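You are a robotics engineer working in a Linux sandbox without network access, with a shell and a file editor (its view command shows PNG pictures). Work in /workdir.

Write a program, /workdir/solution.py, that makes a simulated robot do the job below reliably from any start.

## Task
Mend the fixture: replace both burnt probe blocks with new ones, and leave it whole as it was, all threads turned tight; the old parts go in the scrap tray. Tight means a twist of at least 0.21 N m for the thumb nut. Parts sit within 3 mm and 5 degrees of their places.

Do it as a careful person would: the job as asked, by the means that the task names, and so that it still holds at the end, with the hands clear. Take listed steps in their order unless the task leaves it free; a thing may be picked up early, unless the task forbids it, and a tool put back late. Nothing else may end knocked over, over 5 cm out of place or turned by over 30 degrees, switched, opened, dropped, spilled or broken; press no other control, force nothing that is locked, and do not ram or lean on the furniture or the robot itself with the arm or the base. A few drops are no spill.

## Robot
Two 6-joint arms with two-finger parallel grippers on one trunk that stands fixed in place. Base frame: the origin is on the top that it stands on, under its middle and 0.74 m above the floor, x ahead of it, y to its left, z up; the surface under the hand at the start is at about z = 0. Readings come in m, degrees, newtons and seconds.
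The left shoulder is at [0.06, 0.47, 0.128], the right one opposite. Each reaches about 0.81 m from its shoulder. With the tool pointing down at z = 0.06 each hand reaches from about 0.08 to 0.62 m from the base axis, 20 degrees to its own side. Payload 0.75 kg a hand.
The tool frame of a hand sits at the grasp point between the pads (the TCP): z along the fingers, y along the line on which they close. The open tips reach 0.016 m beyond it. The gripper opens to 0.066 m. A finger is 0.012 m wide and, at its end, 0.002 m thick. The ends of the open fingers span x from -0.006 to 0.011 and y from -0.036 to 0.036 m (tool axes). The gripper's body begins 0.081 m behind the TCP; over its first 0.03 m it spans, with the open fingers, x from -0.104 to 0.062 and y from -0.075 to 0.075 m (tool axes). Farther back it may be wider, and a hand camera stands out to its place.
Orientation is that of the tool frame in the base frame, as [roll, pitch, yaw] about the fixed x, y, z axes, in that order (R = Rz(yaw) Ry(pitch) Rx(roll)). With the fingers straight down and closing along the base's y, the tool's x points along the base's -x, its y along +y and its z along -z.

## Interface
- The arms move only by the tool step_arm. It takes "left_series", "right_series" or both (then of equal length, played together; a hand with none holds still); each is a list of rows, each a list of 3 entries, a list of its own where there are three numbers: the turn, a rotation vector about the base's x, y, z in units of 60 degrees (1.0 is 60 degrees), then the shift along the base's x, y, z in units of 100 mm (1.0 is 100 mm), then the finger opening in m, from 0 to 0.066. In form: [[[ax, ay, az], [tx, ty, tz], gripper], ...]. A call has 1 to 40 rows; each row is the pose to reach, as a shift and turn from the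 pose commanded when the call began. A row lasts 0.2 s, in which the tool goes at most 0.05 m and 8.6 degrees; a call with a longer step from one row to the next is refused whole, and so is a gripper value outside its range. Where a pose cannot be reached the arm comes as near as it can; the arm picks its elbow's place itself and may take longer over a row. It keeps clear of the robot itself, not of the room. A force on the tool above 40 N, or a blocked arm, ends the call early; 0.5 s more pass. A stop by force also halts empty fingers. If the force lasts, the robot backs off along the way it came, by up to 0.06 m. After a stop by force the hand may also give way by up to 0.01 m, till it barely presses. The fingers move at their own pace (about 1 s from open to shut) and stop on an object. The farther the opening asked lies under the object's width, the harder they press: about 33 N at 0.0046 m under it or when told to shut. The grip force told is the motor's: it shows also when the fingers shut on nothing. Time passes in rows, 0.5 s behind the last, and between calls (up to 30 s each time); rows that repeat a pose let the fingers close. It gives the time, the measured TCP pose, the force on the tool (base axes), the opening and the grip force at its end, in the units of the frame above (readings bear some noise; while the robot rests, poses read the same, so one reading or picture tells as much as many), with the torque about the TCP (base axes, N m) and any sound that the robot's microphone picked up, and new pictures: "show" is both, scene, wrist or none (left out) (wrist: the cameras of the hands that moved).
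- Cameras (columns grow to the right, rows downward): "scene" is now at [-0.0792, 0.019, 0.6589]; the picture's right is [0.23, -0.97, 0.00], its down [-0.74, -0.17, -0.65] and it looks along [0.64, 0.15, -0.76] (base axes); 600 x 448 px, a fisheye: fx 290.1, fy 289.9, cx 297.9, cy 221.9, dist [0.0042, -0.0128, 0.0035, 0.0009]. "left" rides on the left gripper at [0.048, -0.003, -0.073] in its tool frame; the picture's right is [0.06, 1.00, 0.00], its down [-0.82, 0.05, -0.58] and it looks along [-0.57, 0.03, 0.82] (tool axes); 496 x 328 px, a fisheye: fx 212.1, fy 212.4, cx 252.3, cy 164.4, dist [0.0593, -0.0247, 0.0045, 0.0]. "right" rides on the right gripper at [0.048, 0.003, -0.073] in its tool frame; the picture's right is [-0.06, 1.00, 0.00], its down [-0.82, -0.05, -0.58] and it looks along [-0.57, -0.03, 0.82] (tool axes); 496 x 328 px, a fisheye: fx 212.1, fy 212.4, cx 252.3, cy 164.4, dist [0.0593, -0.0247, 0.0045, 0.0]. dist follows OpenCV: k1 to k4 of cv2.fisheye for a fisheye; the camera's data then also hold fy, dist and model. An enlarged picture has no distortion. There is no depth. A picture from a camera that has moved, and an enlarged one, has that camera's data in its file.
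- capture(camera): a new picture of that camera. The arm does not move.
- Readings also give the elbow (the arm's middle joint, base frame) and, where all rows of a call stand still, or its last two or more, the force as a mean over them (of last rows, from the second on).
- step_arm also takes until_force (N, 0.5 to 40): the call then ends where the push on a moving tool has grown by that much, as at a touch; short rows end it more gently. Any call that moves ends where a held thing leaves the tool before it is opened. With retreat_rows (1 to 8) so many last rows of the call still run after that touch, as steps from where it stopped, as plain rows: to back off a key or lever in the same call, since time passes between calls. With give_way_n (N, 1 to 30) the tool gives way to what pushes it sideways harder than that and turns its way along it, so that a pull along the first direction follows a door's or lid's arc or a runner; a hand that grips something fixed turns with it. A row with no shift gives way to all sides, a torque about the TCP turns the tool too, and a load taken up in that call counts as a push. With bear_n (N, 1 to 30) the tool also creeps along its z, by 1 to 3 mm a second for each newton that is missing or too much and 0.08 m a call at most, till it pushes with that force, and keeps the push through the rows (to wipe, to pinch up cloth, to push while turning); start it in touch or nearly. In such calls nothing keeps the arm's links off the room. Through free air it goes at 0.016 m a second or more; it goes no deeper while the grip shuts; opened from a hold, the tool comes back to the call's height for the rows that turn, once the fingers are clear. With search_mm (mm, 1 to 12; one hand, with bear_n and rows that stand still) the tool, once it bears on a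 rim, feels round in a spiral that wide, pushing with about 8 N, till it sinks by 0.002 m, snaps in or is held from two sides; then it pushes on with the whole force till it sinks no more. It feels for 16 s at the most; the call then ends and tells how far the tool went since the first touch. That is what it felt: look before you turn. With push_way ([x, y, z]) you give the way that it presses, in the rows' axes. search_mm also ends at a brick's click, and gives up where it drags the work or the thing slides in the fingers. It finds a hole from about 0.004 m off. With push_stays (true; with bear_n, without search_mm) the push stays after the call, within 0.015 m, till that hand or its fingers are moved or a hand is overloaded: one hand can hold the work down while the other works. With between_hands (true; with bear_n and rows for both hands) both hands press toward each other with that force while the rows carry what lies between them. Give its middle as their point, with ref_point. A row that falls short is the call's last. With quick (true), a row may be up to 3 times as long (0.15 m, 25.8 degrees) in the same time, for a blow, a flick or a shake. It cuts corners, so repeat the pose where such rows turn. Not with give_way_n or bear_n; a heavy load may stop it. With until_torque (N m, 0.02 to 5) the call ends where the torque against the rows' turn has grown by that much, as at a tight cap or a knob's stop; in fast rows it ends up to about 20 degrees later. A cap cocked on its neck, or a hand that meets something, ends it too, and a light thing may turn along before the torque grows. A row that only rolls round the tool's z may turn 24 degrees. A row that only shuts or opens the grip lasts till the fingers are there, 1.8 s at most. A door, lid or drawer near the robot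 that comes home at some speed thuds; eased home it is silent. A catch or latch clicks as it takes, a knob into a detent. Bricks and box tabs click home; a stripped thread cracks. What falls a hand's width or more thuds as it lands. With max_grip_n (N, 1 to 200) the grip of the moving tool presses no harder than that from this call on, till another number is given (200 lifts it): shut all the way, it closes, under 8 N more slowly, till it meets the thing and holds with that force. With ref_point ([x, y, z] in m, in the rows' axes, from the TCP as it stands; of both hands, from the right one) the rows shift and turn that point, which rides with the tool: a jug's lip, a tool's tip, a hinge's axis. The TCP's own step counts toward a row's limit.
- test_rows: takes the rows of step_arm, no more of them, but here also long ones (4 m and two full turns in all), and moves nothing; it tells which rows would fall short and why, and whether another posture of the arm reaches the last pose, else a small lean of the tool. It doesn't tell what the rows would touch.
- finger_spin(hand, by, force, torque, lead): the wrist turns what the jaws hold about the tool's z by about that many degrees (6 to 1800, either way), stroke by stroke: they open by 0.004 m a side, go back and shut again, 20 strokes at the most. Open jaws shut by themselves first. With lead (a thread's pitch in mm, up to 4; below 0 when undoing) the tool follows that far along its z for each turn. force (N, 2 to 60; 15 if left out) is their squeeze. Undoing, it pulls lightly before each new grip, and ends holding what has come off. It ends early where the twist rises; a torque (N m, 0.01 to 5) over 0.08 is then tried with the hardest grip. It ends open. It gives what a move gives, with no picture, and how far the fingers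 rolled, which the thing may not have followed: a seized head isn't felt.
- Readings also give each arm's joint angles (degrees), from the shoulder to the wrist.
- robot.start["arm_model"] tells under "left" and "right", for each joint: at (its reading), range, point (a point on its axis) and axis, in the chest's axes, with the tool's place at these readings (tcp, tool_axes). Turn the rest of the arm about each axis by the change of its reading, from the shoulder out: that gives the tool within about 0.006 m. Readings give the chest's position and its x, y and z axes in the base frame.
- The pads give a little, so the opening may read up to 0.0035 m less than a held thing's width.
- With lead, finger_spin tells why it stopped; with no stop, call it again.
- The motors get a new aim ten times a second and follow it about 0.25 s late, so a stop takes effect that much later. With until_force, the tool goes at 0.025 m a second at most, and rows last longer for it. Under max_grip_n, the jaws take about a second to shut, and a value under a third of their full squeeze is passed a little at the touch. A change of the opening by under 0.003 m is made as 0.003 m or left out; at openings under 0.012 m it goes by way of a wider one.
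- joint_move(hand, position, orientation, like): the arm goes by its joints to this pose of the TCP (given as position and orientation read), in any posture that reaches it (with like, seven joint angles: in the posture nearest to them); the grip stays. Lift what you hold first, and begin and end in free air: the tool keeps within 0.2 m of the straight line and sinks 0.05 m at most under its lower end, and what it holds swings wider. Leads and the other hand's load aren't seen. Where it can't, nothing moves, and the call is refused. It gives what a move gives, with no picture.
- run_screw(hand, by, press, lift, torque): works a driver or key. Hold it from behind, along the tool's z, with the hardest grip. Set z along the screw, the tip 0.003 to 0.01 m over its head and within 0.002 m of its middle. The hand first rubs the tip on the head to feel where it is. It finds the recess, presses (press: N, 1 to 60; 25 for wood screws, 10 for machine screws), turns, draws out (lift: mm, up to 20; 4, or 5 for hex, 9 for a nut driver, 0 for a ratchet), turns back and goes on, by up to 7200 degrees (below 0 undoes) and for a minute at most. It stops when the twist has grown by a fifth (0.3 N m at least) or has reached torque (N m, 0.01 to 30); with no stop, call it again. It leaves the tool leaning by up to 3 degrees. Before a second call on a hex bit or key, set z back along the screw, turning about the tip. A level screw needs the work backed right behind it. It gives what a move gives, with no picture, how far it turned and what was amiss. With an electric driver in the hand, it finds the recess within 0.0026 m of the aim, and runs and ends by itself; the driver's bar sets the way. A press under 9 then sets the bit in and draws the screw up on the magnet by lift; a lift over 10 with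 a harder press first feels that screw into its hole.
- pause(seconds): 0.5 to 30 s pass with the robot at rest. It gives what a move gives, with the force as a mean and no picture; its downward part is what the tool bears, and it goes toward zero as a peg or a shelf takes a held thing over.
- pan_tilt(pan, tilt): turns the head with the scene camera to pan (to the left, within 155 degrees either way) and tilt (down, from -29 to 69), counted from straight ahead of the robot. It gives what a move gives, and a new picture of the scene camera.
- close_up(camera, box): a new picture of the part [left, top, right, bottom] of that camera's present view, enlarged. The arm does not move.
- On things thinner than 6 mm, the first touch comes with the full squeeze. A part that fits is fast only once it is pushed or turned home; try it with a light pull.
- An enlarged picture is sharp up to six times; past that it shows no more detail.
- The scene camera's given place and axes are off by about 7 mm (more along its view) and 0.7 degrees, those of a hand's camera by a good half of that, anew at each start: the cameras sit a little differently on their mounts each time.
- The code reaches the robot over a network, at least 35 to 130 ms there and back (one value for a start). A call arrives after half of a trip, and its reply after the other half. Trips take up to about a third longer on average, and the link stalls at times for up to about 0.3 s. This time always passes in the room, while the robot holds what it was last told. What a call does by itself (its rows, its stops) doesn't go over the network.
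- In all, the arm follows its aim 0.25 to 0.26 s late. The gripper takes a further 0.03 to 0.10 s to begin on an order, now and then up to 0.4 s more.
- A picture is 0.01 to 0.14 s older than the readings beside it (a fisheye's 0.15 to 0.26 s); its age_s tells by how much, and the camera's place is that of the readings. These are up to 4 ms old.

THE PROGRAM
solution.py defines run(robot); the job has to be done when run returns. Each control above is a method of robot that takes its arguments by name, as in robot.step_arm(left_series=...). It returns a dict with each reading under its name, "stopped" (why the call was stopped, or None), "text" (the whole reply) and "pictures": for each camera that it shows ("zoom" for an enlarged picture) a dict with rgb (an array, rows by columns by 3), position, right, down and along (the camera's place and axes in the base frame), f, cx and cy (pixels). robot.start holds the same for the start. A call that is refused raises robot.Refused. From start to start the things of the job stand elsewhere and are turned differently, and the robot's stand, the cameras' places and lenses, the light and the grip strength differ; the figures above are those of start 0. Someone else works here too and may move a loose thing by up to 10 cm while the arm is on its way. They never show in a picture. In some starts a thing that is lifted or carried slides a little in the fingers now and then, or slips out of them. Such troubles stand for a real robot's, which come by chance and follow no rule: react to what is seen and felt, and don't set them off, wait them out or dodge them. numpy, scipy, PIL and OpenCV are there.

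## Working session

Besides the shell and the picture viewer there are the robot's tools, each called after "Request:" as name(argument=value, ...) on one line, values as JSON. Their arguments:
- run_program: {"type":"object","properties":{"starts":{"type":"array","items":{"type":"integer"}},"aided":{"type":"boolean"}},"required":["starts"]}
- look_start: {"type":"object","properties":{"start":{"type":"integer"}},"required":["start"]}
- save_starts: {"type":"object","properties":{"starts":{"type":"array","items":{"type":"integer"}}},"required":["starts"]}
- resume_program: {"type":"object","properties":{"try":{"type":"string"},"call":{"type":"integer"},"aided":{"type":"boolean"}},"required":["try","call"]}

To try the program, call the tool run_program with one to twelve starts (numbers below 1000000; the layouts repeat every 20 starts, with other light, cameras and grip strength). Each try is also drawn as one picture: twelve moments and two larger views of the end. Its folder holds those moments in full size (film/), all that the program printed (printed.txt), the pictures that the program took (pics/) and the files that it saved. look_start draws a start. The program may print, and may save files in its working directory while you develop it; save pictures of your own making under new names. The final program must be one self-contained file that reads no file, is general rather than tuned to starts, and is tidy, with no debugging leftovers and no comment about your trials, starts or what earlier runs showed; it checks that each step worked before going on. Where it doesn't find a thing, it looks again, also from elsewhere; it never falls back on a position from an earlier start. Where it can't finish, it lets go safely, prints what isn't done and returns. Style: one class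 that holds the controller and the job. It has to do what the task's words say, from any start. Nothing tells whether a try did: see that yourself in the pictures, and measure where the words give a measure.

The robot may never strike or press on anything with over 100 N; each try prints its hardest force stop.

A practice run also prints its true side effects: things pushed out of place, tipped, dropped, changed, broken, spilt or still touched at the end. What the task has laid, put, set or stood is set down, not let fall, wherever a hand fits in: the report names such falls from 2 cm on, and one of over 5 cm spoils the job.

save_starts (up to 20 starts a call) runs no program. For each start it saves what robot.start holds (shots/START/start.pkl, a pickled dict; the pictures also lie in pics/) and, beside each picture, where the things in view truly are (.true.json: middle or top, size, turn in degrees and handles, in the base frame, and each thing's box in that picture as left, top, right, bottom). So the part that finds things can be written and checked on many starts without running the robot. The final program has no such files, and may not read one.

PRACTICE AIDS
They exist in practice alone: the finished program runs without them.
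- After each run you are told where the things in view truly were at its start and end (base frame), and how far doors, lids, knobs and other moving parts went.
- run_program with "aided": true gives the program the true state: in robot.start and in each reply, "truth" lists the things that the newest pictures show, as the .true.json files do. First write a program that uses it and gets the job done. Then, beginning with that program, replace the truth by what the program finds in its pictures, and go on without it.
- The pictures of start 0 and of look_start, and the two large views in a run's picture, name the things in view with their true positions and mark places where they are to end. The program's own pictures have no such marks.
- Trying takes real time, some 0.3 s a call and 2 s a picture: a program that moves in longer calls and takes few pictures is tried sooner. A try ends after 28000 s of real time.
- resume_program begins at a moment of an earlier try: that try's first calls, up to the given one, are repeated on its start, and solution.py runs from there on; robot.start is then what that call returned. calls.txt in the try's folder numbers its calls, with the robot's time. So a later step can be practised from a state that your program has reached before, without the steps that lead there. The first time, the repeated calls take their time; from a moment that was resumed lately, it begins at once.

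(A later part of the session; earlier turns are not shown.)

```bash
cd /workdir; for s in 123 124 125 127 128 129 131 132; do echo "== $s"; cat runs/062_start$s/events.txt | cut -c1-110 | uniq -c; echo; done
```

```text
== 123
      1 drop nest plate [146] at [-191. -181.   49.] ok [185]
      1 drop guide plate [206] at [-250. -186.   19.] ok [245]
      1 drop burnt block [298] at [ 18. 179. 123.] ok [381]
      1 drop guide plate [472] at [ 3. -3. 84.] ok [537]
      1 drop nest plate [552] at [ 112. -417.   20.] ok [595]
      3 Trouble: the burnt block isn't where it was.
      1 The fixture is mended.

== 124
      1 drop nut [64] at [-84. -85. 110.] ok [121]
      1 drop guide plate [208] at [-201. -152.  122.] ok [243]
      1 drop burnt block [268] at [ 79. 300.  21.] ok [282]
      1 drop block [327] at [  59. -215.   46.] ok [389]
      1 drop block [408] at [  4. -31.  82.]
      1 Trouble: the nut isn't where it was.
      3 Trouble: the block isn't where it was.
      1 Trouble: the block isn't in sight.
      1 Trouble: the block isn't where it was.
      2 Trouble: the block isn't in sight.
      1 Giving up: a step failed 8 times. Not done: fit the new blocks; put the plates back; screw the nuts down tight

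== 125
      1 drop nut [113] at [-0. 70. 97.] ok [170]
      1 drop nest plate [184] at [-1. -0. 63.] ok [217]
      1 drop burnt block [269] at [ 81. 299.  78.] ok [283]
      1 drop burnt block [303] at [ 25. 113. 113.] ok [344]
      1 drop block [365] at [  52. -231.   86.] ok [412]
      1 The fixture is mended.

== 127
      1 drop burnt block [260] at [ 79. 301.  80.] ok [283]
      1 drop block [422] at [  70. -329.  110.] ok [490]
      1 drop guide plate [511] at [ 120. -123.   10.] ok [601]
      1 drop nut [742] at [  1. 105. 107.] ok [840]
      1 Trouble: the nut left the fingers.
      1 Trouble: stopped in row 8 (left hand): the held thing left the tool; the commanded pose is now the measured on
      1 Trouble: the block left the fingers.
      1 Trouble: the block isn't where it was.
      2 Trouble: the guide plate left the fingers.
      1 The fixture is mended.

== 128
      1 drop nut [110] at [ -1.  71. 101.] ok [193]
      1 drop nest plate [207] at [-1. -1. 92.] ok [241]
      1 drop guide plate [260] at [ 129. -426.  115.] ok [297]
      1 drop burnt block [320] at [ 37. 314. 131.] ok [332]
      1 drop block [379] at [ -26. -136.  107.] ok [418]
      1 The fixture is mended.

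== 129
      1 drop nut [116] at [-1. 71. 89.]
      5 Trouble: the nut isn't in sight.
      2 Trouble: the fingers have no room at the nut.
      1 Giving up: a step failed 8 times. Not done: take the nuts and plates off; put the burnt blocks in the scrap tr

== 131
      1 drop nut [111] at [-35. 187.  34.] ok [149]
      1 drop nest plate [165] at [-79. 129. 123.] ok [223]
      1 drop block [366] at [ -1. -38.  51.] ok [406]
      1 drop nest plate [464] at [-251.  187.   46.] ok [532]
      1 Trouble: the nest plate isn't where it was.
      1 The fixture is mended.

== 132
      1 drop guide plate [161] at [-1. -0. 66.] ok [194]
      1 drop burnt block [211] at [ -0. -34.  97.] ok [354]
      1 drop burnt block [371] at [ 71. 258. 114.]
      1 Trouble: the burnt block isn't where it was.
      7 Trouble: the burnt block isn't in sight.
      1 Giving up: a step failed 8 times. Not done: put the burnt blocks in the scrap tray; fit the new blocks; put th
```

```bash
cd /workdir; ls; ls dev; wc -l dev/*.py
```

```text
clean_039.py
clean_057.py
dev
dev_old1
dev_old2
dev_old3
dev_old4
dev_old5
dev_old6
dev_old7
dev_old8
dev_old9
pics
runs
shots
solution.py
start0
tmp.py
tmp2.py
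__pycache__
a_geom.py
b_robot.py
build.py
c_job.py
ctl.py
drops.py
edit.py
fing.pkl
fing2.pkl
full.py
hooks.py
lib.py
mont.py
plot.py
slip.py
stat.py
vis.py
x1.py
x10.py
x11.py
x12.py
x13.py
x14.py
x15.py
x16.py
x17.py
x18.py
x19.py
x2.py
x20.py
x21.py
x22.py
x23.py
x24.py
x25.py
x3.py
x30.py
x4.py
x5.py
x6.py
x7.py
x8.py
x9.py
   588 dev/a_geom.py
   407 dev/b_robot.py
     6 dev/build.py
   772 dev/c_job.py
    42 dev/ctl.py
    21 dev/drops.py
     7 dev/edit.py
    13 dev/full.py
   124 dev/hooks.py
    34 dev/lib.py
    15 dev/mont.py
    13 dev/plot.py
    32 dev/slip.py
    10 dev/stat.py
   170 dev/vis.py
    20 dev/x1.py
    18 dev/x10.py
    11 dev/x11.py
     8 dev/x12.py
    28 dev/x13.py
     2 dev/x14.py
    36 dev/x15.py
    12 dev/x16.py
     2 dev/x17.py
     6 dev/x18.py
     2 dev/x19.py
    35 dev/x2.py
    28 dev/x20.py
    11 dev/x21.py
     3 dev/x22.py
    12 dev/x23.py
    19 dev/x24.py
    20 dev/x25.py
    31 dev/x3.py
    19 dev/x30.py
    16 dev/x4.py
    18 dev/x5.py
    11 dev/x6.py
    18 dev/x7.py
    14 dev/x8.py
    16 dev/x9.py
  2670 total
```

```bash
cd /workdir; cat dev/c_job.py | sed -n 1,520p
```

```text
    def survey(self, gaze=GAZES[0]):
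        """With both hands out of the way, map the bare mat, the trays, and how far off tall things are."""
        for hand in SIDE:
            self.park(hand)
        view = self.scene_view(gaze)
        self.mat = cv2.medianBlur((hue_map(plan_view(view, 0), "green") > 0.4).astype(np.uint8), 5)
        if self.headroom is None:  # what is tall hides the mat right up to the map's border
            labels = cv2.connectedComponents(1 - np.pad(self.mat, 1))[1]
            self.headroom = cv2.distanceTransform(np.uint8(labels != labels[0, 0]), cv2.DIST_L2, 5)[1:-1, 1:-1] * CELL
        for tray in (self.scrap_tray, self.block_tray):
            sides = np.array(tray["size"][:2])
            for T in patches(view, tray["hue"], 0.8 * tray["size"][2], sides - 0.015, sides + 0.035):
                if distance(T, self.fixture) > 0.1:
                    tray["pose"] = T
        return view

    def find_trays(self):
        for gaze in GAZES:
            self.survey(gaze)
            if self.block_tray["pose"] is not None and self.scrap_tray["pose"] is not None:
                return
        raise Trouble("a tray isn't in sight")

    def loose_parts(self, but):
        return [part for part in self.parts if part["seen"] and part is not but]

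    def free_spots(self, part, hands):
        """Places on the bare mat where these hands can handle the part; those near the fixture come first."""
        taken = 1 - self.mat
        mark(taken, self.fixture, rect(0.13, 0.25))
        for other in self.loose_parts(part):
            mark(taken, level(other["pose"]), rect(other["size"][0] + 0.01, other["size"][1] + 0.01))
        half = max(part["size"][1] / 2 - 0.023, 0)
        room = cv2.distanceTransform(1 - taken, cv2.DIST_L2, 5) * CELL
        room = cv2.erode(room, np.ones((1, 2 * int(half / CELL) + 1), np.uint8))
        radii = [norm(MAP - self.hands[hand]["points"][0, :2], axis=2) for hand in hands]
        most, least = np.max(radii, 0), np.min(radii, 0)
        cost = (norm(MAP - self.fixture[:2, 3], axis=2) + 6 * np.maximum(0.06 - room, 0)
                + 4 * np.maximum(0.14 - self.headroom, 0) + 2 * ((room < 0.042) | (self.headroom < 0.1))
                + 3 * np.maximum(most - 0.5, 0) + 6 * np.maximum(0.29 - least, 0))
        for snag in self.snags:
            cost += norm(MAP - snag[:2, 3], axis=2) < 0.06
        if len(hands) == 1:  # the middle strip is kept for what goes from hand to hand
            cost += 5 * np.maximum(0.1 + half - SIDE[hands[0]] * MAP[..., 1], 0)
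        cost[(room < part["size"][0] / 2 + 0.01) | (self.headroom < 0.085) | (most > REACH) | (least < 0.24)] = np.inf
        spots = []
        while len(spots) < 50 and np.isfinite(cost.min()):
            spots.append(shift(*MAP[np.unravel_index(cost.argmin(), cost.shape)]))
            cost[norm(MAP - spots[-1][:2, 3], axis=2) < 0.025] = np.inf
        return spots

    def sight_held(self, hand, view):
        """Measure how the held part sits in the fingers: it may have slid or swung."""
        arm = self.hands[hand]
        tips = self.tool(hand) @ TIPS
        sights = [(dict(view, screens=view["fingers"]), placed(arm["part"]["solids"], inv(TIPS) @ arm["grasp"]))]
        sigma = spread([2, 0.6, 3], [0.7, 4, 8 if arm["part"]["kind"] == "nut" else 2])
        found = fit(sights, tips, sigma, reach=8, step=0.002)
        if found.share < 0.85:
            guesses = tips @ twists(grid(span(0.012, 0.002), [0], span(0.009, 0.0015), [0],
                                         np.radians(span(24, 4)), [0]))
            guesses = [*guesses[outline_scores(*sights[0], tips, guesses).argsort()[:-40:-5]],
                       tips @ shift(z=0.003), tips @ shift(z=0.006)]
            other = best(fit(sights, T, sigma, reach=8, step=0.002) for T in guesses)
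            found = other if other.share > found.share + 0.03 else found
        if found.share >= 0.55:
            arm["grasp"] = TIPS @ inv(tips) @ found.pose @ inv(TIPS) @ arm["grasp"]
            view.update(self.from_hand(hand, view))

    def sight_seated(self, view, part):
        """Whether a part is at its place on the fixture; notes how far it stands above its seat."""
        seat, solids = self.seat(part), part["solids"]
        view = dict(view, screens=view["screens"] + placed(BASE[1:2] + self.stack(part), self.fixture))
        turns = np.radians(span(12, 6)) if part["kind"] == "nut" else [0]
        guesses = seat @ twists(grid([0], [0], np.arange(0, part["entry"] - part["seat"], 0.001), [0], [0], turns))
        guess = guesses[outline_scores(view, solids, seat, guesses, 1.5).argmax()]
        T, share = fit([(view, solids)], guess, spread([0.7, 0.7, 3], [2, 0.7, 3]), reach=8, step=0.002)[:2]
        least = 0.75 if "plate" in part["kind"] else 0.55  # a plate that hangs askew still fits at one end
        if share < least or distance(T, seat) > 0.003 or (part["kind"] == "nut" and wrong_way_up(view, T)):
            return False
        part.update(fitted=True, raised=max(T[2, 3] - seat[2, 3], 0), seen=False)
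        return True

    def sight_loose(self, view, part, guess, wide=False):
        """Fit a thing that lies much as guessed."""
        view = dict(view, screens=view["screens"] + placed(BASE[:1], self.fixture))
        for reach, step, turn, blur in ((0.018, 0.003, 8, 4.0), (0.003, 0.001, 3, 1.5))[not wide:]:
            steps = twists(grid(span(reach, step), span(reach, step), [0], [0], [0], np.radians(span(3 * turn, turn))))
            guesses = pose(guess[:3, 3]) @ steps @ pose(axes=guess[:3, :3])
            guess = guesses[outline_scores(view, part["solids"], guess, guesses, blur).argmax()]
        askew = ASKEW if "plate" in part["kind"] else 2 * ASKEW  # the lean of small things is hard to tell
        slack = 1.2 if abs(wrap(lean(guess), 180)) < askew else 5
        sights, sigma = [(view, part["solids"])], spread(4, [slack, slack, 8])
        found = fit(sights, guess, sigma, reach=8, step=0.002)
        if part["kind"] == "nut" and wrong_way_up(view, found.pose):
            found = fit(sights, found.pose @ FLIP, sigma, reach=8, step=0.002)
        if part["kind"] == "nut" and abs(lean(found.pose) - 90) < 15:  # on its rim, it rests on one of its flats
            up = np.degrees(np.arctan2(found.pose[2, 1], found.pose[2, 0]))
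            flat = found.pose @ spin(wrap(up, part["period"]))
            found = fit(sights, flat, spread(4, [slack, slack, 0.5]), reach=8, step=0.002)
        return found._replace(pose=level(found.pose)) if lean(found.pose) < askew else found

    def search_view(self, view, part, near):
        """Look for a loose thing as it last lay, then wherever its colour shows; notes its pose."""
        twins = [p for p in self.parts if p is not part and p["kind"] == part["kind"] and (p["seen"] or p["fitted"])]
        known = [solid for p in twins if p["fitted"] for solid in placed(p["solids"], self.seat(p))]
        view = dict(view, screens=view["screens"] + in_front(view, known))

        def wanted(T):
            return distance(T, near) < 0.17 and all(distance(T, self.where(twin)) > 0.018 for twin in twins)

        def fits():
            if part["seen"]:
                yield [self.sight_loose(view, part, part["pose"], True)]
            for upright, T in match_silhouettes(view, part, wanted):
                yield [self.sight_loose(view, part, level(upright)), self.sight_loose(view, part, T)]

        found = []
        for some in fits():
            found += [f for f in some
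                      if f.share > 0.66 and f.merit > 0.3 and wanted(f.pose) and self.rests(part, f.pose)]
            if any(f.share > 0.8 and f.merit > 0.45 for f in found):
                break
        if found:
            T = max(found, key=lambda f: f.merit + 0.04 * (lean(f.pose) < ASKEW)).pose
            part.update(pose=T, seen=True, fitted=False)
        return bool(found)

    def rests(self, part, T):
        """Whether a thing at this pose would lie on something, and not in it."""
        points = apply(T, corners(part["solids"]))
        highest = 0.09 if distance(T, self.fixture) < 0.13 else 0.032
        sunk = clearance(points, placed(BASE[:1], self.fixture)) < -0.006
        return -0.012 < points[:, 2].min() < highest and not sunk and (lean(T) < 130 or part["kind"] == "nut")

    def look_at(self, hand, T, z=0.15):
        """A view from the hand of the surroundings of a place, taken clear of tall things."""
        radius = self.radius(hand, T)
        radius = np.clip(radius - 0.06, np.clip(radius, 0.22, 0.27), 0.52)
        outward = pose((*self.hands[hand]["points"][0, :2], z)) @ spin(self.bearing(hand, T))
        while radius > 0.27 and on_map(self.headroom, apply(outward, (radius, 0, 0))) < 0.1:
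            radius -= 0.01
        self.use(hand)
        self.go(hand, outward @ shift(radius) @ DOWN)
        return self.hand_view(hand)

    def likely_spots(self, part):
        """Where to look for a part: where it was, then wherever the scene camera shows its colour."""
        last, size = self.where(part), np.sort(part["size"])
        yield last
        aside = mark(np.uint8(self.headroom < 0.006), self.fixture, rect(0.13, 0.25)) == 0
        for gaze in GAZES[:3]:
            found = patches(self.survey(gaze), part["hue"], 0.01, size[[0, 2]] / 2, 1.4 * size[1:] + 0.03, aside)
            found = [T for T in found if all(distance(T, other["pose"]) > 0.015 for other in self.loose_parts(part))]
            yield from sorted(found, key=lambda T: distance(T, last))[:3] + [self.fixture, last]

    def look_for(self, part):
        """Find a part anew; no two looks are from quite the same place."""
        for spot in self.likely_spots(part):
            hand = self.nearer(spot)
            if self.radius(hand, spot) < REACH + 0.08:
                self.hands[hand]["opening"] = 0.066
                view = self.look_at(hand, shift(*self.random.normal(0, 0.01, 2)) @ spot,
                                    max(spot[2, 3] + 0.06, self.random.uniform(0.14, 0.18)))
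                if distance(spot, self.fixture) < 0.15 and self.sight_fixture(hand, view):
                    if self.sight_seated(view, part):
                        return
                if self.search_view(view, part, spot):
                    return
        raise Trouble(f"the {part['kind']} isn't in sight")

    def find_burnt(self):
        """Tell the two burnt blocks from the good one by their dark tops."""
        blocks = [part for part in self.parts if part["kind"] == "block"]
        tops = grid([-0.0155, -0.0135, 0.0135, 0.0155], span(0.008, 0.004), [0.018])
        for hand, z in ((self.nearer(self.fixture), 0.15), ("left", 0.17), ("right", 0.17)):
            view = self.look_at(hand, self.fixture, z)
            if self.sight_fixture(hand, view):
                spots = [project(view, apply(inv(view["camera"]) @ self.seat(block), tops)) for block in blocks]
                light = np.median(pixels(view["rgb"], np.array(spots)), axis=(1, 2))
                kinds = ["burnt block" if own < 0.65 * max(light) else "block" for own in light]
                if kinds.count("burnt block") == 2:
                    for block, kind in zip(blocks, kinds):
                        block.update(KINDS[kind], kind=kind)
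                    return [block for block in blocks if block["kind"] == "burnt block"]
        raise Trouble("two burnt blocks can't be made out")

    # -- choosing grasps

    def add_part(self, kind, y, T=None):
        """Note a part that belongs at y on the fixture: one that is there, or a loose one near T.

        inverted marks a nest plate that is face down; balked names a hand that had no luck with the part.
        """
        self.parts.append(dict(KINDS[kind], kind=kind, place=shift(0, y, KINDS[kind]["seat"]),
                               fitted=T is None, raised=0.0, pose=T, seen=False, inverted=False, balked=None))
        return self.parts[-1]

    def seat(self, part):
        return self.fixture @ part["place"]

    def where(self, part):
        return shift(z=part["raised"]) @ self.seat(part) if part["fitted"] else part["pose"]

    def bearing(self, hand, T):
        return np.degrees(np.arctan2(*(T[:2, 3] - self.hands[hand]["points"][0, :2])[::-1]))

    def easy_heading(self, hand, part, T):
        return self.bearing(hand, T) if part["kind"] == "nut" else -90 * SIDE[hand]

    def grasp_pose(self, hand, part, T, goal=None):
        """The tool's pose for the plain grip on a part that stands at T; for far blocks it is swung outward."""
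        far = max(self.radius(hand, T), self.radius(hand, T if goal is None else goal))
        angle = np.interp(far, [0.53, 0.61], [0, 17]) if "block" in part["kind"] else 0.0
        easy = self.easy_heading(hand, part, T)
        turn = easy + wrap(heading(T) + 90 - easy, part["period"])
        tips = pose(T[:3, 3] + [0, 0, part["hold"]]) @ spin(turn) @ DOWN @ swing(-angle)
        return tips @ (shift(z=-TIP) if part["kind"] == "nut" else inv(TIPS))

    def handy(self, hand, T):
        """A pose for the held part: T, turned in a way that makes no odds to the part but suits the arm."""
        part = self.hands[hand]["part"]
        turn = wrap(self.easy_heading(hand, part, T) - heading(self.carry_pose(hand, T)))
        return T @ spin(turn - wrap(turn, part["period"]))

    def carry_pose(self, hand, T):
        """The tool's pose that brings the held part to T."""
        return T @ inv(self.hands[hand]["grasp"])

    def landing_pose(self, hand, T):
        """The tool's pose that rests the held part on the place of T, or the finger tips if they reach lower.

        The part is turned like T, as far as the tool can swing.
        """
        part, grasp, G = self.hands[hand]["part"], self.hands[hand]["grasp"], self.carry_pose(hand, T)
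        G = G @ swing(np.clip(pitch(G), SWINGS[0], SWINGS[-1]) - pitch(G))
        G = self.carry_pose(hand, resting(part["solids"], G @ grasp, T[:3, 3]))
        return shift(z=max(T[2, 3] - apply(G, hull_points(part["opening"]))[:, 2].min(), 0)) @ G

    def near_tall(self, G, opening, spare=0.0):
        return on_map(self.headroom, apply(G, hull_points(opening))).min() < 0.015 + spare

    def obstacles(self, part, loose=True):
        solids = placed(BASE + self.stack(part), self.fixture)
        for tray in (self.scrap_tray, self.block_tray):
            solids += placed(walls(*tray["size"]), tray["pose"])
        for other in self.loose_parts(part) if loose else []:
            solids += placed(other["solids"], other["pose"])
        return solids

    def odd_grasps(self, hand, part):
        """Grips on a part however it lies, as (cost, tool pose, opening); those that can right it cost least."""
        T = part["pose"]
        middle, easy = apply(T, part["solids"][0]["middle"]), self.bearing(hand, T)
        floor = min(apply(T, corners(part["solids"]))[:, 2].min(), TRAY_FLOOR)
        for turn in range(0, 360, {"nut": 30, "block": 90, "burnt block": 90}.get(part["kind"], 180)):
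            line = (T @ spin(turn))[:3, 0]
            if abs(line[2]) > (0.87 if "plate" in part["kind"] else 0.6):
                continue
            down = (line[2] * line - [0, 0, 1]) / np.sqrt(1 - line[2] ** 2)
            square = pose(middle, np.c_[np.cross(line, down), line, down])
            awkward = 30 * abs(line[2]) + 0.1 * abs(wrap(heading(square) - easy))
            opening = min(part["size"][int(turn % 180 == 90)] + 0.014, 0.066)
            for angle, depth in grid(SWINGS, [0.006, 0.0035, 0.001, -0.0015]):
                G = square @ swing(angle) @ shift(z=depth) @ inv(TIPS)
                need = pitch(inv(T) @ G)
                left = abs(need - np.clip(need, SWINGS[0], SWINGS[-1]))
                if apply(G, hull_points(opening))[:, 2].min() > floor:
                    yield awkward + 1.5 * left + 0.3 * abs(need) + 0.2 * abs(angle) - 2000 * depth, G, opening

    def choose_grasp(self, hand, part, goal):
        """The tool's pose and opening for a loose part, and whether that is the plain grip; None without room."""
        solids = self.obstacles(part)
        G = self.grasp_pose(hand, part, part["pose"], goal)
        if lean(part["pose"]) < ASKEW and finger_room(G, part["opening"], solids) > 0.001:
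            if self.solve(hand, shift(z=-0.003) @ G)[1] < 0.0005:
                return G, part["opening"], True
        ranked = []
        for cost, G, opening in self.odd_grasps(hand, part):
            spare = finger_room(G, opening, solids)
            if spare > (0.001 if "plate" in part["kind"] else -0.003):
                ranked.append((cost + 8000 * max(0.004 - spare, 0) + 200 * self.near_tall(G, opening), G, opening))
        for _, G, opening in sorted(ranked, key=lambda entry: entry[0]):
            if self.reaches(hand, G) and self.clears_body(hand, G):
                return G, opening, False
        return None

    def choose_landing(self, hand, spots):
        """How the held part is to come down, on the first of some spots where the hand has room.

        One that is held askew is brought as nearly upright as the tool can be swung; where that
        leaves it on its side, there has to be room for the next grip, which swings the other way.
        """
        part, grasp = self.hands[hand]["part"], self.hands[hand]["grasp"]
        need, opening, solids = pitch(inv(grasp)), part["opening"], self.obstacles(part)
        for T in (self.handy(hand, spot) for spot in spots if abs(need) < 20):
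            if finger_room(self.landing_pose(hand, T), opening, solids) > 0.003:
                return T
        for angle in sorted(SWINGS, key=lambda a: abs(a - need)):
            swings = [0, SWINGS[1 if need > 0 else -2] - angle] if abs(need - angle) > 45 else [0]
            for spot, turn in product(spots, range(-90, 270, 180 if "plate" in part["kind"] else 30)):
                T = spot @ pose(axes=(spin(turn) @ DOWN @ swing(angle) @ grasp)[:3, :3])
                tips = self.landing_pose(hand, T) @ TIPS
                if all(not self.near_tall(G, opening) and finger_room(G, opening, solids) > 0.006
                       and self.reaches(hand, G) for G in (tips @ swing(a) @ inv(TIPS) for a in swings)):
                    return T
        raise Trouble(f"there is no room for the {part['kind']}")

    # -- handling

    def holds(self, hand, part):
        fits = any(-0.006 < self.width(hand) - size < 0.003 for size in part["size"][:2])
        return fits and self.state[hand + "_finger_force"] > 8

    def take_hold(self, hand, part, T):
        """Shut the fingers on the part at T; they bring it square and into their middle."""
        self.grip(hand, 0.0)
        if not self.holds(hand, part):
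            raise Trouble(f"the fingers missed the {part['kind']}")
        grasp, middle = inv(self.tool(hand)) @ T, part["solids"][0]["middle"]
        line = grasp[1, :3]
        k = abs(line[:2]).argmax()
        turn = np.cross(np.eye(3)[k] * np.sign(line[k]), line) / np.sinc(np.arccos(min(abs(line[k]), 1)) / np.pi)
        grasp = grasp @ twist(np.r_[middle, turn]) @ pose(-middle)
        grasp[1, 3] -= apply(grasp, middle)[1]
        self.hands[hand].update(part=part, grasp=grasp)
        part.update(fitted=False, pose=T, seen=False, balked=None)

    def let_go(self, hand, part):
        """Ease off any push, open the fingers and lift them clear."""
        self.lift(hand, max(self.lag(hand), 0), 1)
        self.hands[hand]["part"] = None
        self.grip(hand, part["opening"])
        self.lift(hand, 0.035, 6)

    def lag(self, hand):
        """How far something keeps the tool above the place where it would hang."""
        return gap(self.reading(hand), self.hands[hand]["rest"])[2]

    def touch(self, hand):
        """The lag that tells a touch from friction; nearer its foot the arm is stiffer."""
        return 0.008 * self.radius(hand, self.reading(hand))

    def sink(self, hand, depth):
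        self.shake(hand, np.r_[0, 0, -depth, 0, 0, 0], 0.002, 8)

    def lower(self, hand, target):
        """Go down in short steps till the tool meets something; gives how far it is above the target."""
        for _ in range(10):
            left = gap(self.tool(hand), target)[2]
            if self.lag(hand) > self.touch(hand) or left < -0.012:
                break
            self.sink(hand, np.interp(left, [0, 0.003], [1.5, 2.2]) * self.touch(hand) - self.lag(hand))
        return gap(self.tool(hand), target)[2]

    def feel(self, hand, first, turn):
        """Press lightly and slide to and fro in four directions, till what is held drops into its place."""
        k = np.arange(1, 37)
        angle = np.radians(first + 45 * ((k - 1) // 8))
        slide = 0.003 * np.sin(k * np.pi / 4) * (k <= 32)
        path = np.zeros((36, 6))
        path[:, 0], path[:, 1] = slide * np.cos(angle), slide * np.sin(angle)
        path[:, 2] = self.lag(hand) - 1.3 * self.touch(hand)
        path[:, 5] = np.radians(turn) * np.sin(k * np.pi / 16) * (k <= 32)
        self.dither(hand, path, np.r_[np.full(28, 2.0), np.linspace(2, 0, 8)])

    def insert(self, hand, target):
        """Work the held part down to the target, feeling round where it catches."""
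        for first, turn in ((0, 0), (22, 1.3), (45, -1.3)):
            if self.lower(hand, target) < 0.0025:
                return
            self.feel(hand, first, turn)
        self.lower(hand, target)

    def set_down(self, hand, spots):
        """Set the held part down on one of some spots; if askew, it tips onto its nearest face as it is let go."""
        arm, T = self.hands[hand], self.choose_landing(hand, spots)
        part = arm["part"]
        self.go(hand, shift(z=0.045) @ self.landing_pose(hand, T))
        self.sight_held(hand, self.hand_view(hand))
        target = self.landing_pose(hand, T)
        self.snags.append(T)
        self.settle(hand, shift(z=0.011) @ target, 0.003, 0.004, pace=0.008)
        if self.lower(hand, target) > 0.009:
            raise Trouble(f"something is in the way of the {part['kind']}")
        self.snags.pop()
        G = self.tool(hand)
        x, y, _ = apply(G @ arm["grasp"], part["solids"][0]["middle"])
        tipped = G @ swing(wrap(pitch(inv(arm["grasp"])) - pitch(G), 90)) @ arm["grasp"]
        part.update(pose=resting(part["solids"], tipped, (x, y, T[2, 3])), seen=True)
        self.let_go(hand, part)

    def way_out(self, hand, plate):
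        """The shortest slide that frees a plate for the fingers; other parts are pushed only if they must be."""
        flat = at_height(level(plate["pose"]), 0)
        face = apply(flat, grid(span(0.027, 0.009), span(0.088, 0.008), [0.002]))
        G = self.grasp_pose(hand, plate, flat)
        for solids in (self.obstacles(plate), self.obstacles(plate, loose=False)):
            gaps = [min(clearance(face, [solid]), 0.004) - 0.002 for solid in solids]
            for way in sorted(grid(span(0.12, 0.01), span(0.12, 0.01), [0]), key=norm)[5:]:
                if (0.22 < self.radius(hand, pose(way) @ G) < REACH and clearance(face + way, solids) > 0.005
                        and finger_room(pose(way) @ G, plate["opening"], solids) > 0.008):
                    swept = np.concatenate([face + k * way for k in np.arange(0.1, 1, 0.1)])
                    if all(clearance(swept, [solid]) >= least for solid, least in zip(solids, gaps)):
                        return way
        raise Trouble(f"the {plate['kind']} is hemmed in")

    def drag(self, hand, plate):
        """Hook the shut fingers into a plate's middle window and draw it into the open."""
        T, way = plate["pose"], self.way_out(hand, plate)
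        hook = self.grasp_pose(hand, plate, pose(apply(T, (0, 0, 0.006)) - [0, 0, 0.006]) @ spin(heading(T)))
        self.hands[hand]["opening"] = 0.0
        self.go(hand, shift(z=0.04) @ hook)
        self.settle(hand, shift(z=0.018) @ hook, 0.002, 0.003, pace=0.008)
        self.lower(hand, hook)
        down = min(TIP + 0.003 - self.tool(hand)[2, 3], 0)
        self.shake(hand, np.r_[way[:2] * (1 + 0.007 / norm(way)), down, 0, 0, 0])
        self.lift(hand, 0.045, 8)
        plate["pose"] = at_height(pose(way) @ level(T), 0)
        self.survey()

    def page_turn(self, hand, plate, T, spare=0.0):
        """Tool poses that lift one end of a plate at T, draw it back and lead it over the top; None without room."""
        tips, solids = self.grasp_pose(hand, plate, T) @ TIPS, self.obstacles(plate)
        angle = np.radians(np.arange(0, 181, 5))
        radius = 0.156 - 0.005 * np.sin(angle) ** 2  # a little short, to keep the other end on the mat
        along = np.interp(angle, [0, 1], [0.088, -0.088]) - radius * np.cos(angle)
        turn = np.interp(angle, [1.1, 1.9, np.pi], [0, -0.8, 0])  # over the top the tool turns with the plate
        for side in (1, -1):
            arc = [moved(tips, np.r_[T[:3, :3] @ (0, side * y, z), T[:3, 0] * side * a]) @ inv(TIPS)
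                   for y, z, a in zip(along, radius * np.sin(angle), turn)]
            if all(not self.near_tall(G, 0.066, spare) and finger_room(G, 0.066, solids) > 0.003 + spare
                   and self.solve(hand, G)[1] < 0.001 for G in arc[::2]):
                return arc
        return None

    def turning_spots(self, hand, plate):
        """Poses on the bare mat at which a plate can be turned over; those near it come first."""
        face = grid(span(0.045, 0.009), span(0.105, 0.007), [0])
        places = sorted((shift(*xy) for xy in MAP[::12, ::12].reshape(-1, 2)), key=lambda P: distance(P, plate["pose"]))
        for T in (P @ spin(turn) for P in places if 0.27 < self.radius(hand, P) < 0.5 for turn in span(80, 40)):
            if on_map(self.mat, apply(T, face)).all() and self.page_turn(hand, plate, T, 0.008):
                yield T

    def turn_over(self, hand, plate):
        """Lay the held plate down and turn it over like a page; it pivots in a light grip."""
        if plate["pose"][2, 3] < 0.006:  # where it lay, the mat is free again
            mark(self.mat, plate["pose"], rect(0.07, 0.19))
        spots = list(islice(self.turning_spots(hand, plate), 3))
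        if not spots:  # the other hand may have more room
            plate["balked"] = hand
            return self.set_down(hand, self.free_spots(plate, SIDE))
        self.set_down(hand, spots)
        arc = self.page_turn(hand, plate, plate["pose"])
        if not arc:
            raise Trouble(f"there is no room to turn the {plate['kind']} over")
        self.settle(hand, shift(z=0.02) @ arc[0], 0.002, 0.003, pace=0.008)
        self.settle(hand, arc[0], 0.0015, 0.0012)
        self.lower(hand, arc[0])
        self.shake(hand, np.r_[0, 0, self.lag(hand) + 0.003, 0, 0, 0])  # the tips take it halfway up its sides
        self.grip(hand, 0.0)
        self.lift(hand, 0.008, 2)
        try:
            self.grip(hand, 0.0, max_grip_n=3.5)
            self.play(hand, [self.way_to(hand, G) for G in arc[2:-1]])
            if self.width(hand) < 0.045:
                raise Trouble(f"the {plate['kind']} left the fingers")
            self.shake(hand, self.way_to(hand, arc[-1]))
        finally:
            self.grip(hand, 0.066, max_grip_n=200)
        self.let_go(hand, plate)

    def pick_up(self, hand, part, goal):
        """Lift a loose part that is to go to the goal; gives whether the grip is the plain one."""
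        arm = self.hands[hand]
        for _ in range(3):
            arm["opening"] = 0.066
            T = part["pose"]
            self.go(hand, at_height(self.grasp_pose(hand, part, T, goal), 0.11 + 0.7 * T[2, 3]))
            if not self.search_view(self.hand_view(hand), part, T):
                raise Trouble(f"the {part['kind']} isn't where it was")
            choice = self.choose_grasp(hand, part, goal)
            if choice or "plate" not in part["kind"] or part["pose"][2, 3] > 0.03:
                break
            self.drag(hand, part)
        part["balked"] = None if choice and choice[2] else hand  # till the part is in the fingers
        if not choice:
            raise Trouble(f"the fingers have no room at the {part['kind']}")
        G, arm["opening"], plain = choice
        self.go(hand, G @ shift(z=-0.035))
        self.settle(hand, G @ shift(z=-0.019), 0.002, 0.003, pace=0.008)
        view = self.hand_view(hand)
        T, share = self.sight_loose(view, part, part["pose"])[:2]
        if share < 0.6 or abs(lean(T) - lean(part["pose"])) > 45:
            raise Trouble(f"the {part['kind']} isn't where it was")
        part["inverted"] = plain and part["kind"] == "nest plate" and not ribs_show(view, T)
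        self.settle(hand, T @ inv(part["pose"]) @ G, 0.0012, 0.0012)
        if plain and "plate" in part["kind"]:  # the tips go right down to the mat
            self.sink(hand, 0.0025)
        self.take_hold(hand, part, T)
        self.lift(hand, 0.04, 8)
        return plain

    def reach_seat(self, hand, part, deeper=0.0):
        """Bring the open fingers round a part that is on the fixture."""
        G = self.grasp_pose(hand, part, self.where(part))
        self.hands[hand]["opening"] = part["opening"]
        self.go(hand, at_height(G, max(0.115, G[2, 3] + 0.03)))
        self.sight_fixture(hand, self.hand_view(hand))
        self.settle(hand, shift(z=part["size"][2] - part["hold"] + 0.006) @ G, 0.0015, 0.003, pace=0.008)
        if not self.sight_fixture(hand, self.hand_view(hand)):
            raise Trouble("the fixture can't be made out")
        self.settle(hand, shift(z=-deeper) @ G, 0.001, 0.0012)
        return G

    def take_off(self, hand, part):
        """Lift a plate or a block off the fixture."""
        self.reach_seat(hand, part, 0.0025 * ("plate" in part["kind"]))
        self.take_hold(hand, part, self.where(part))
```

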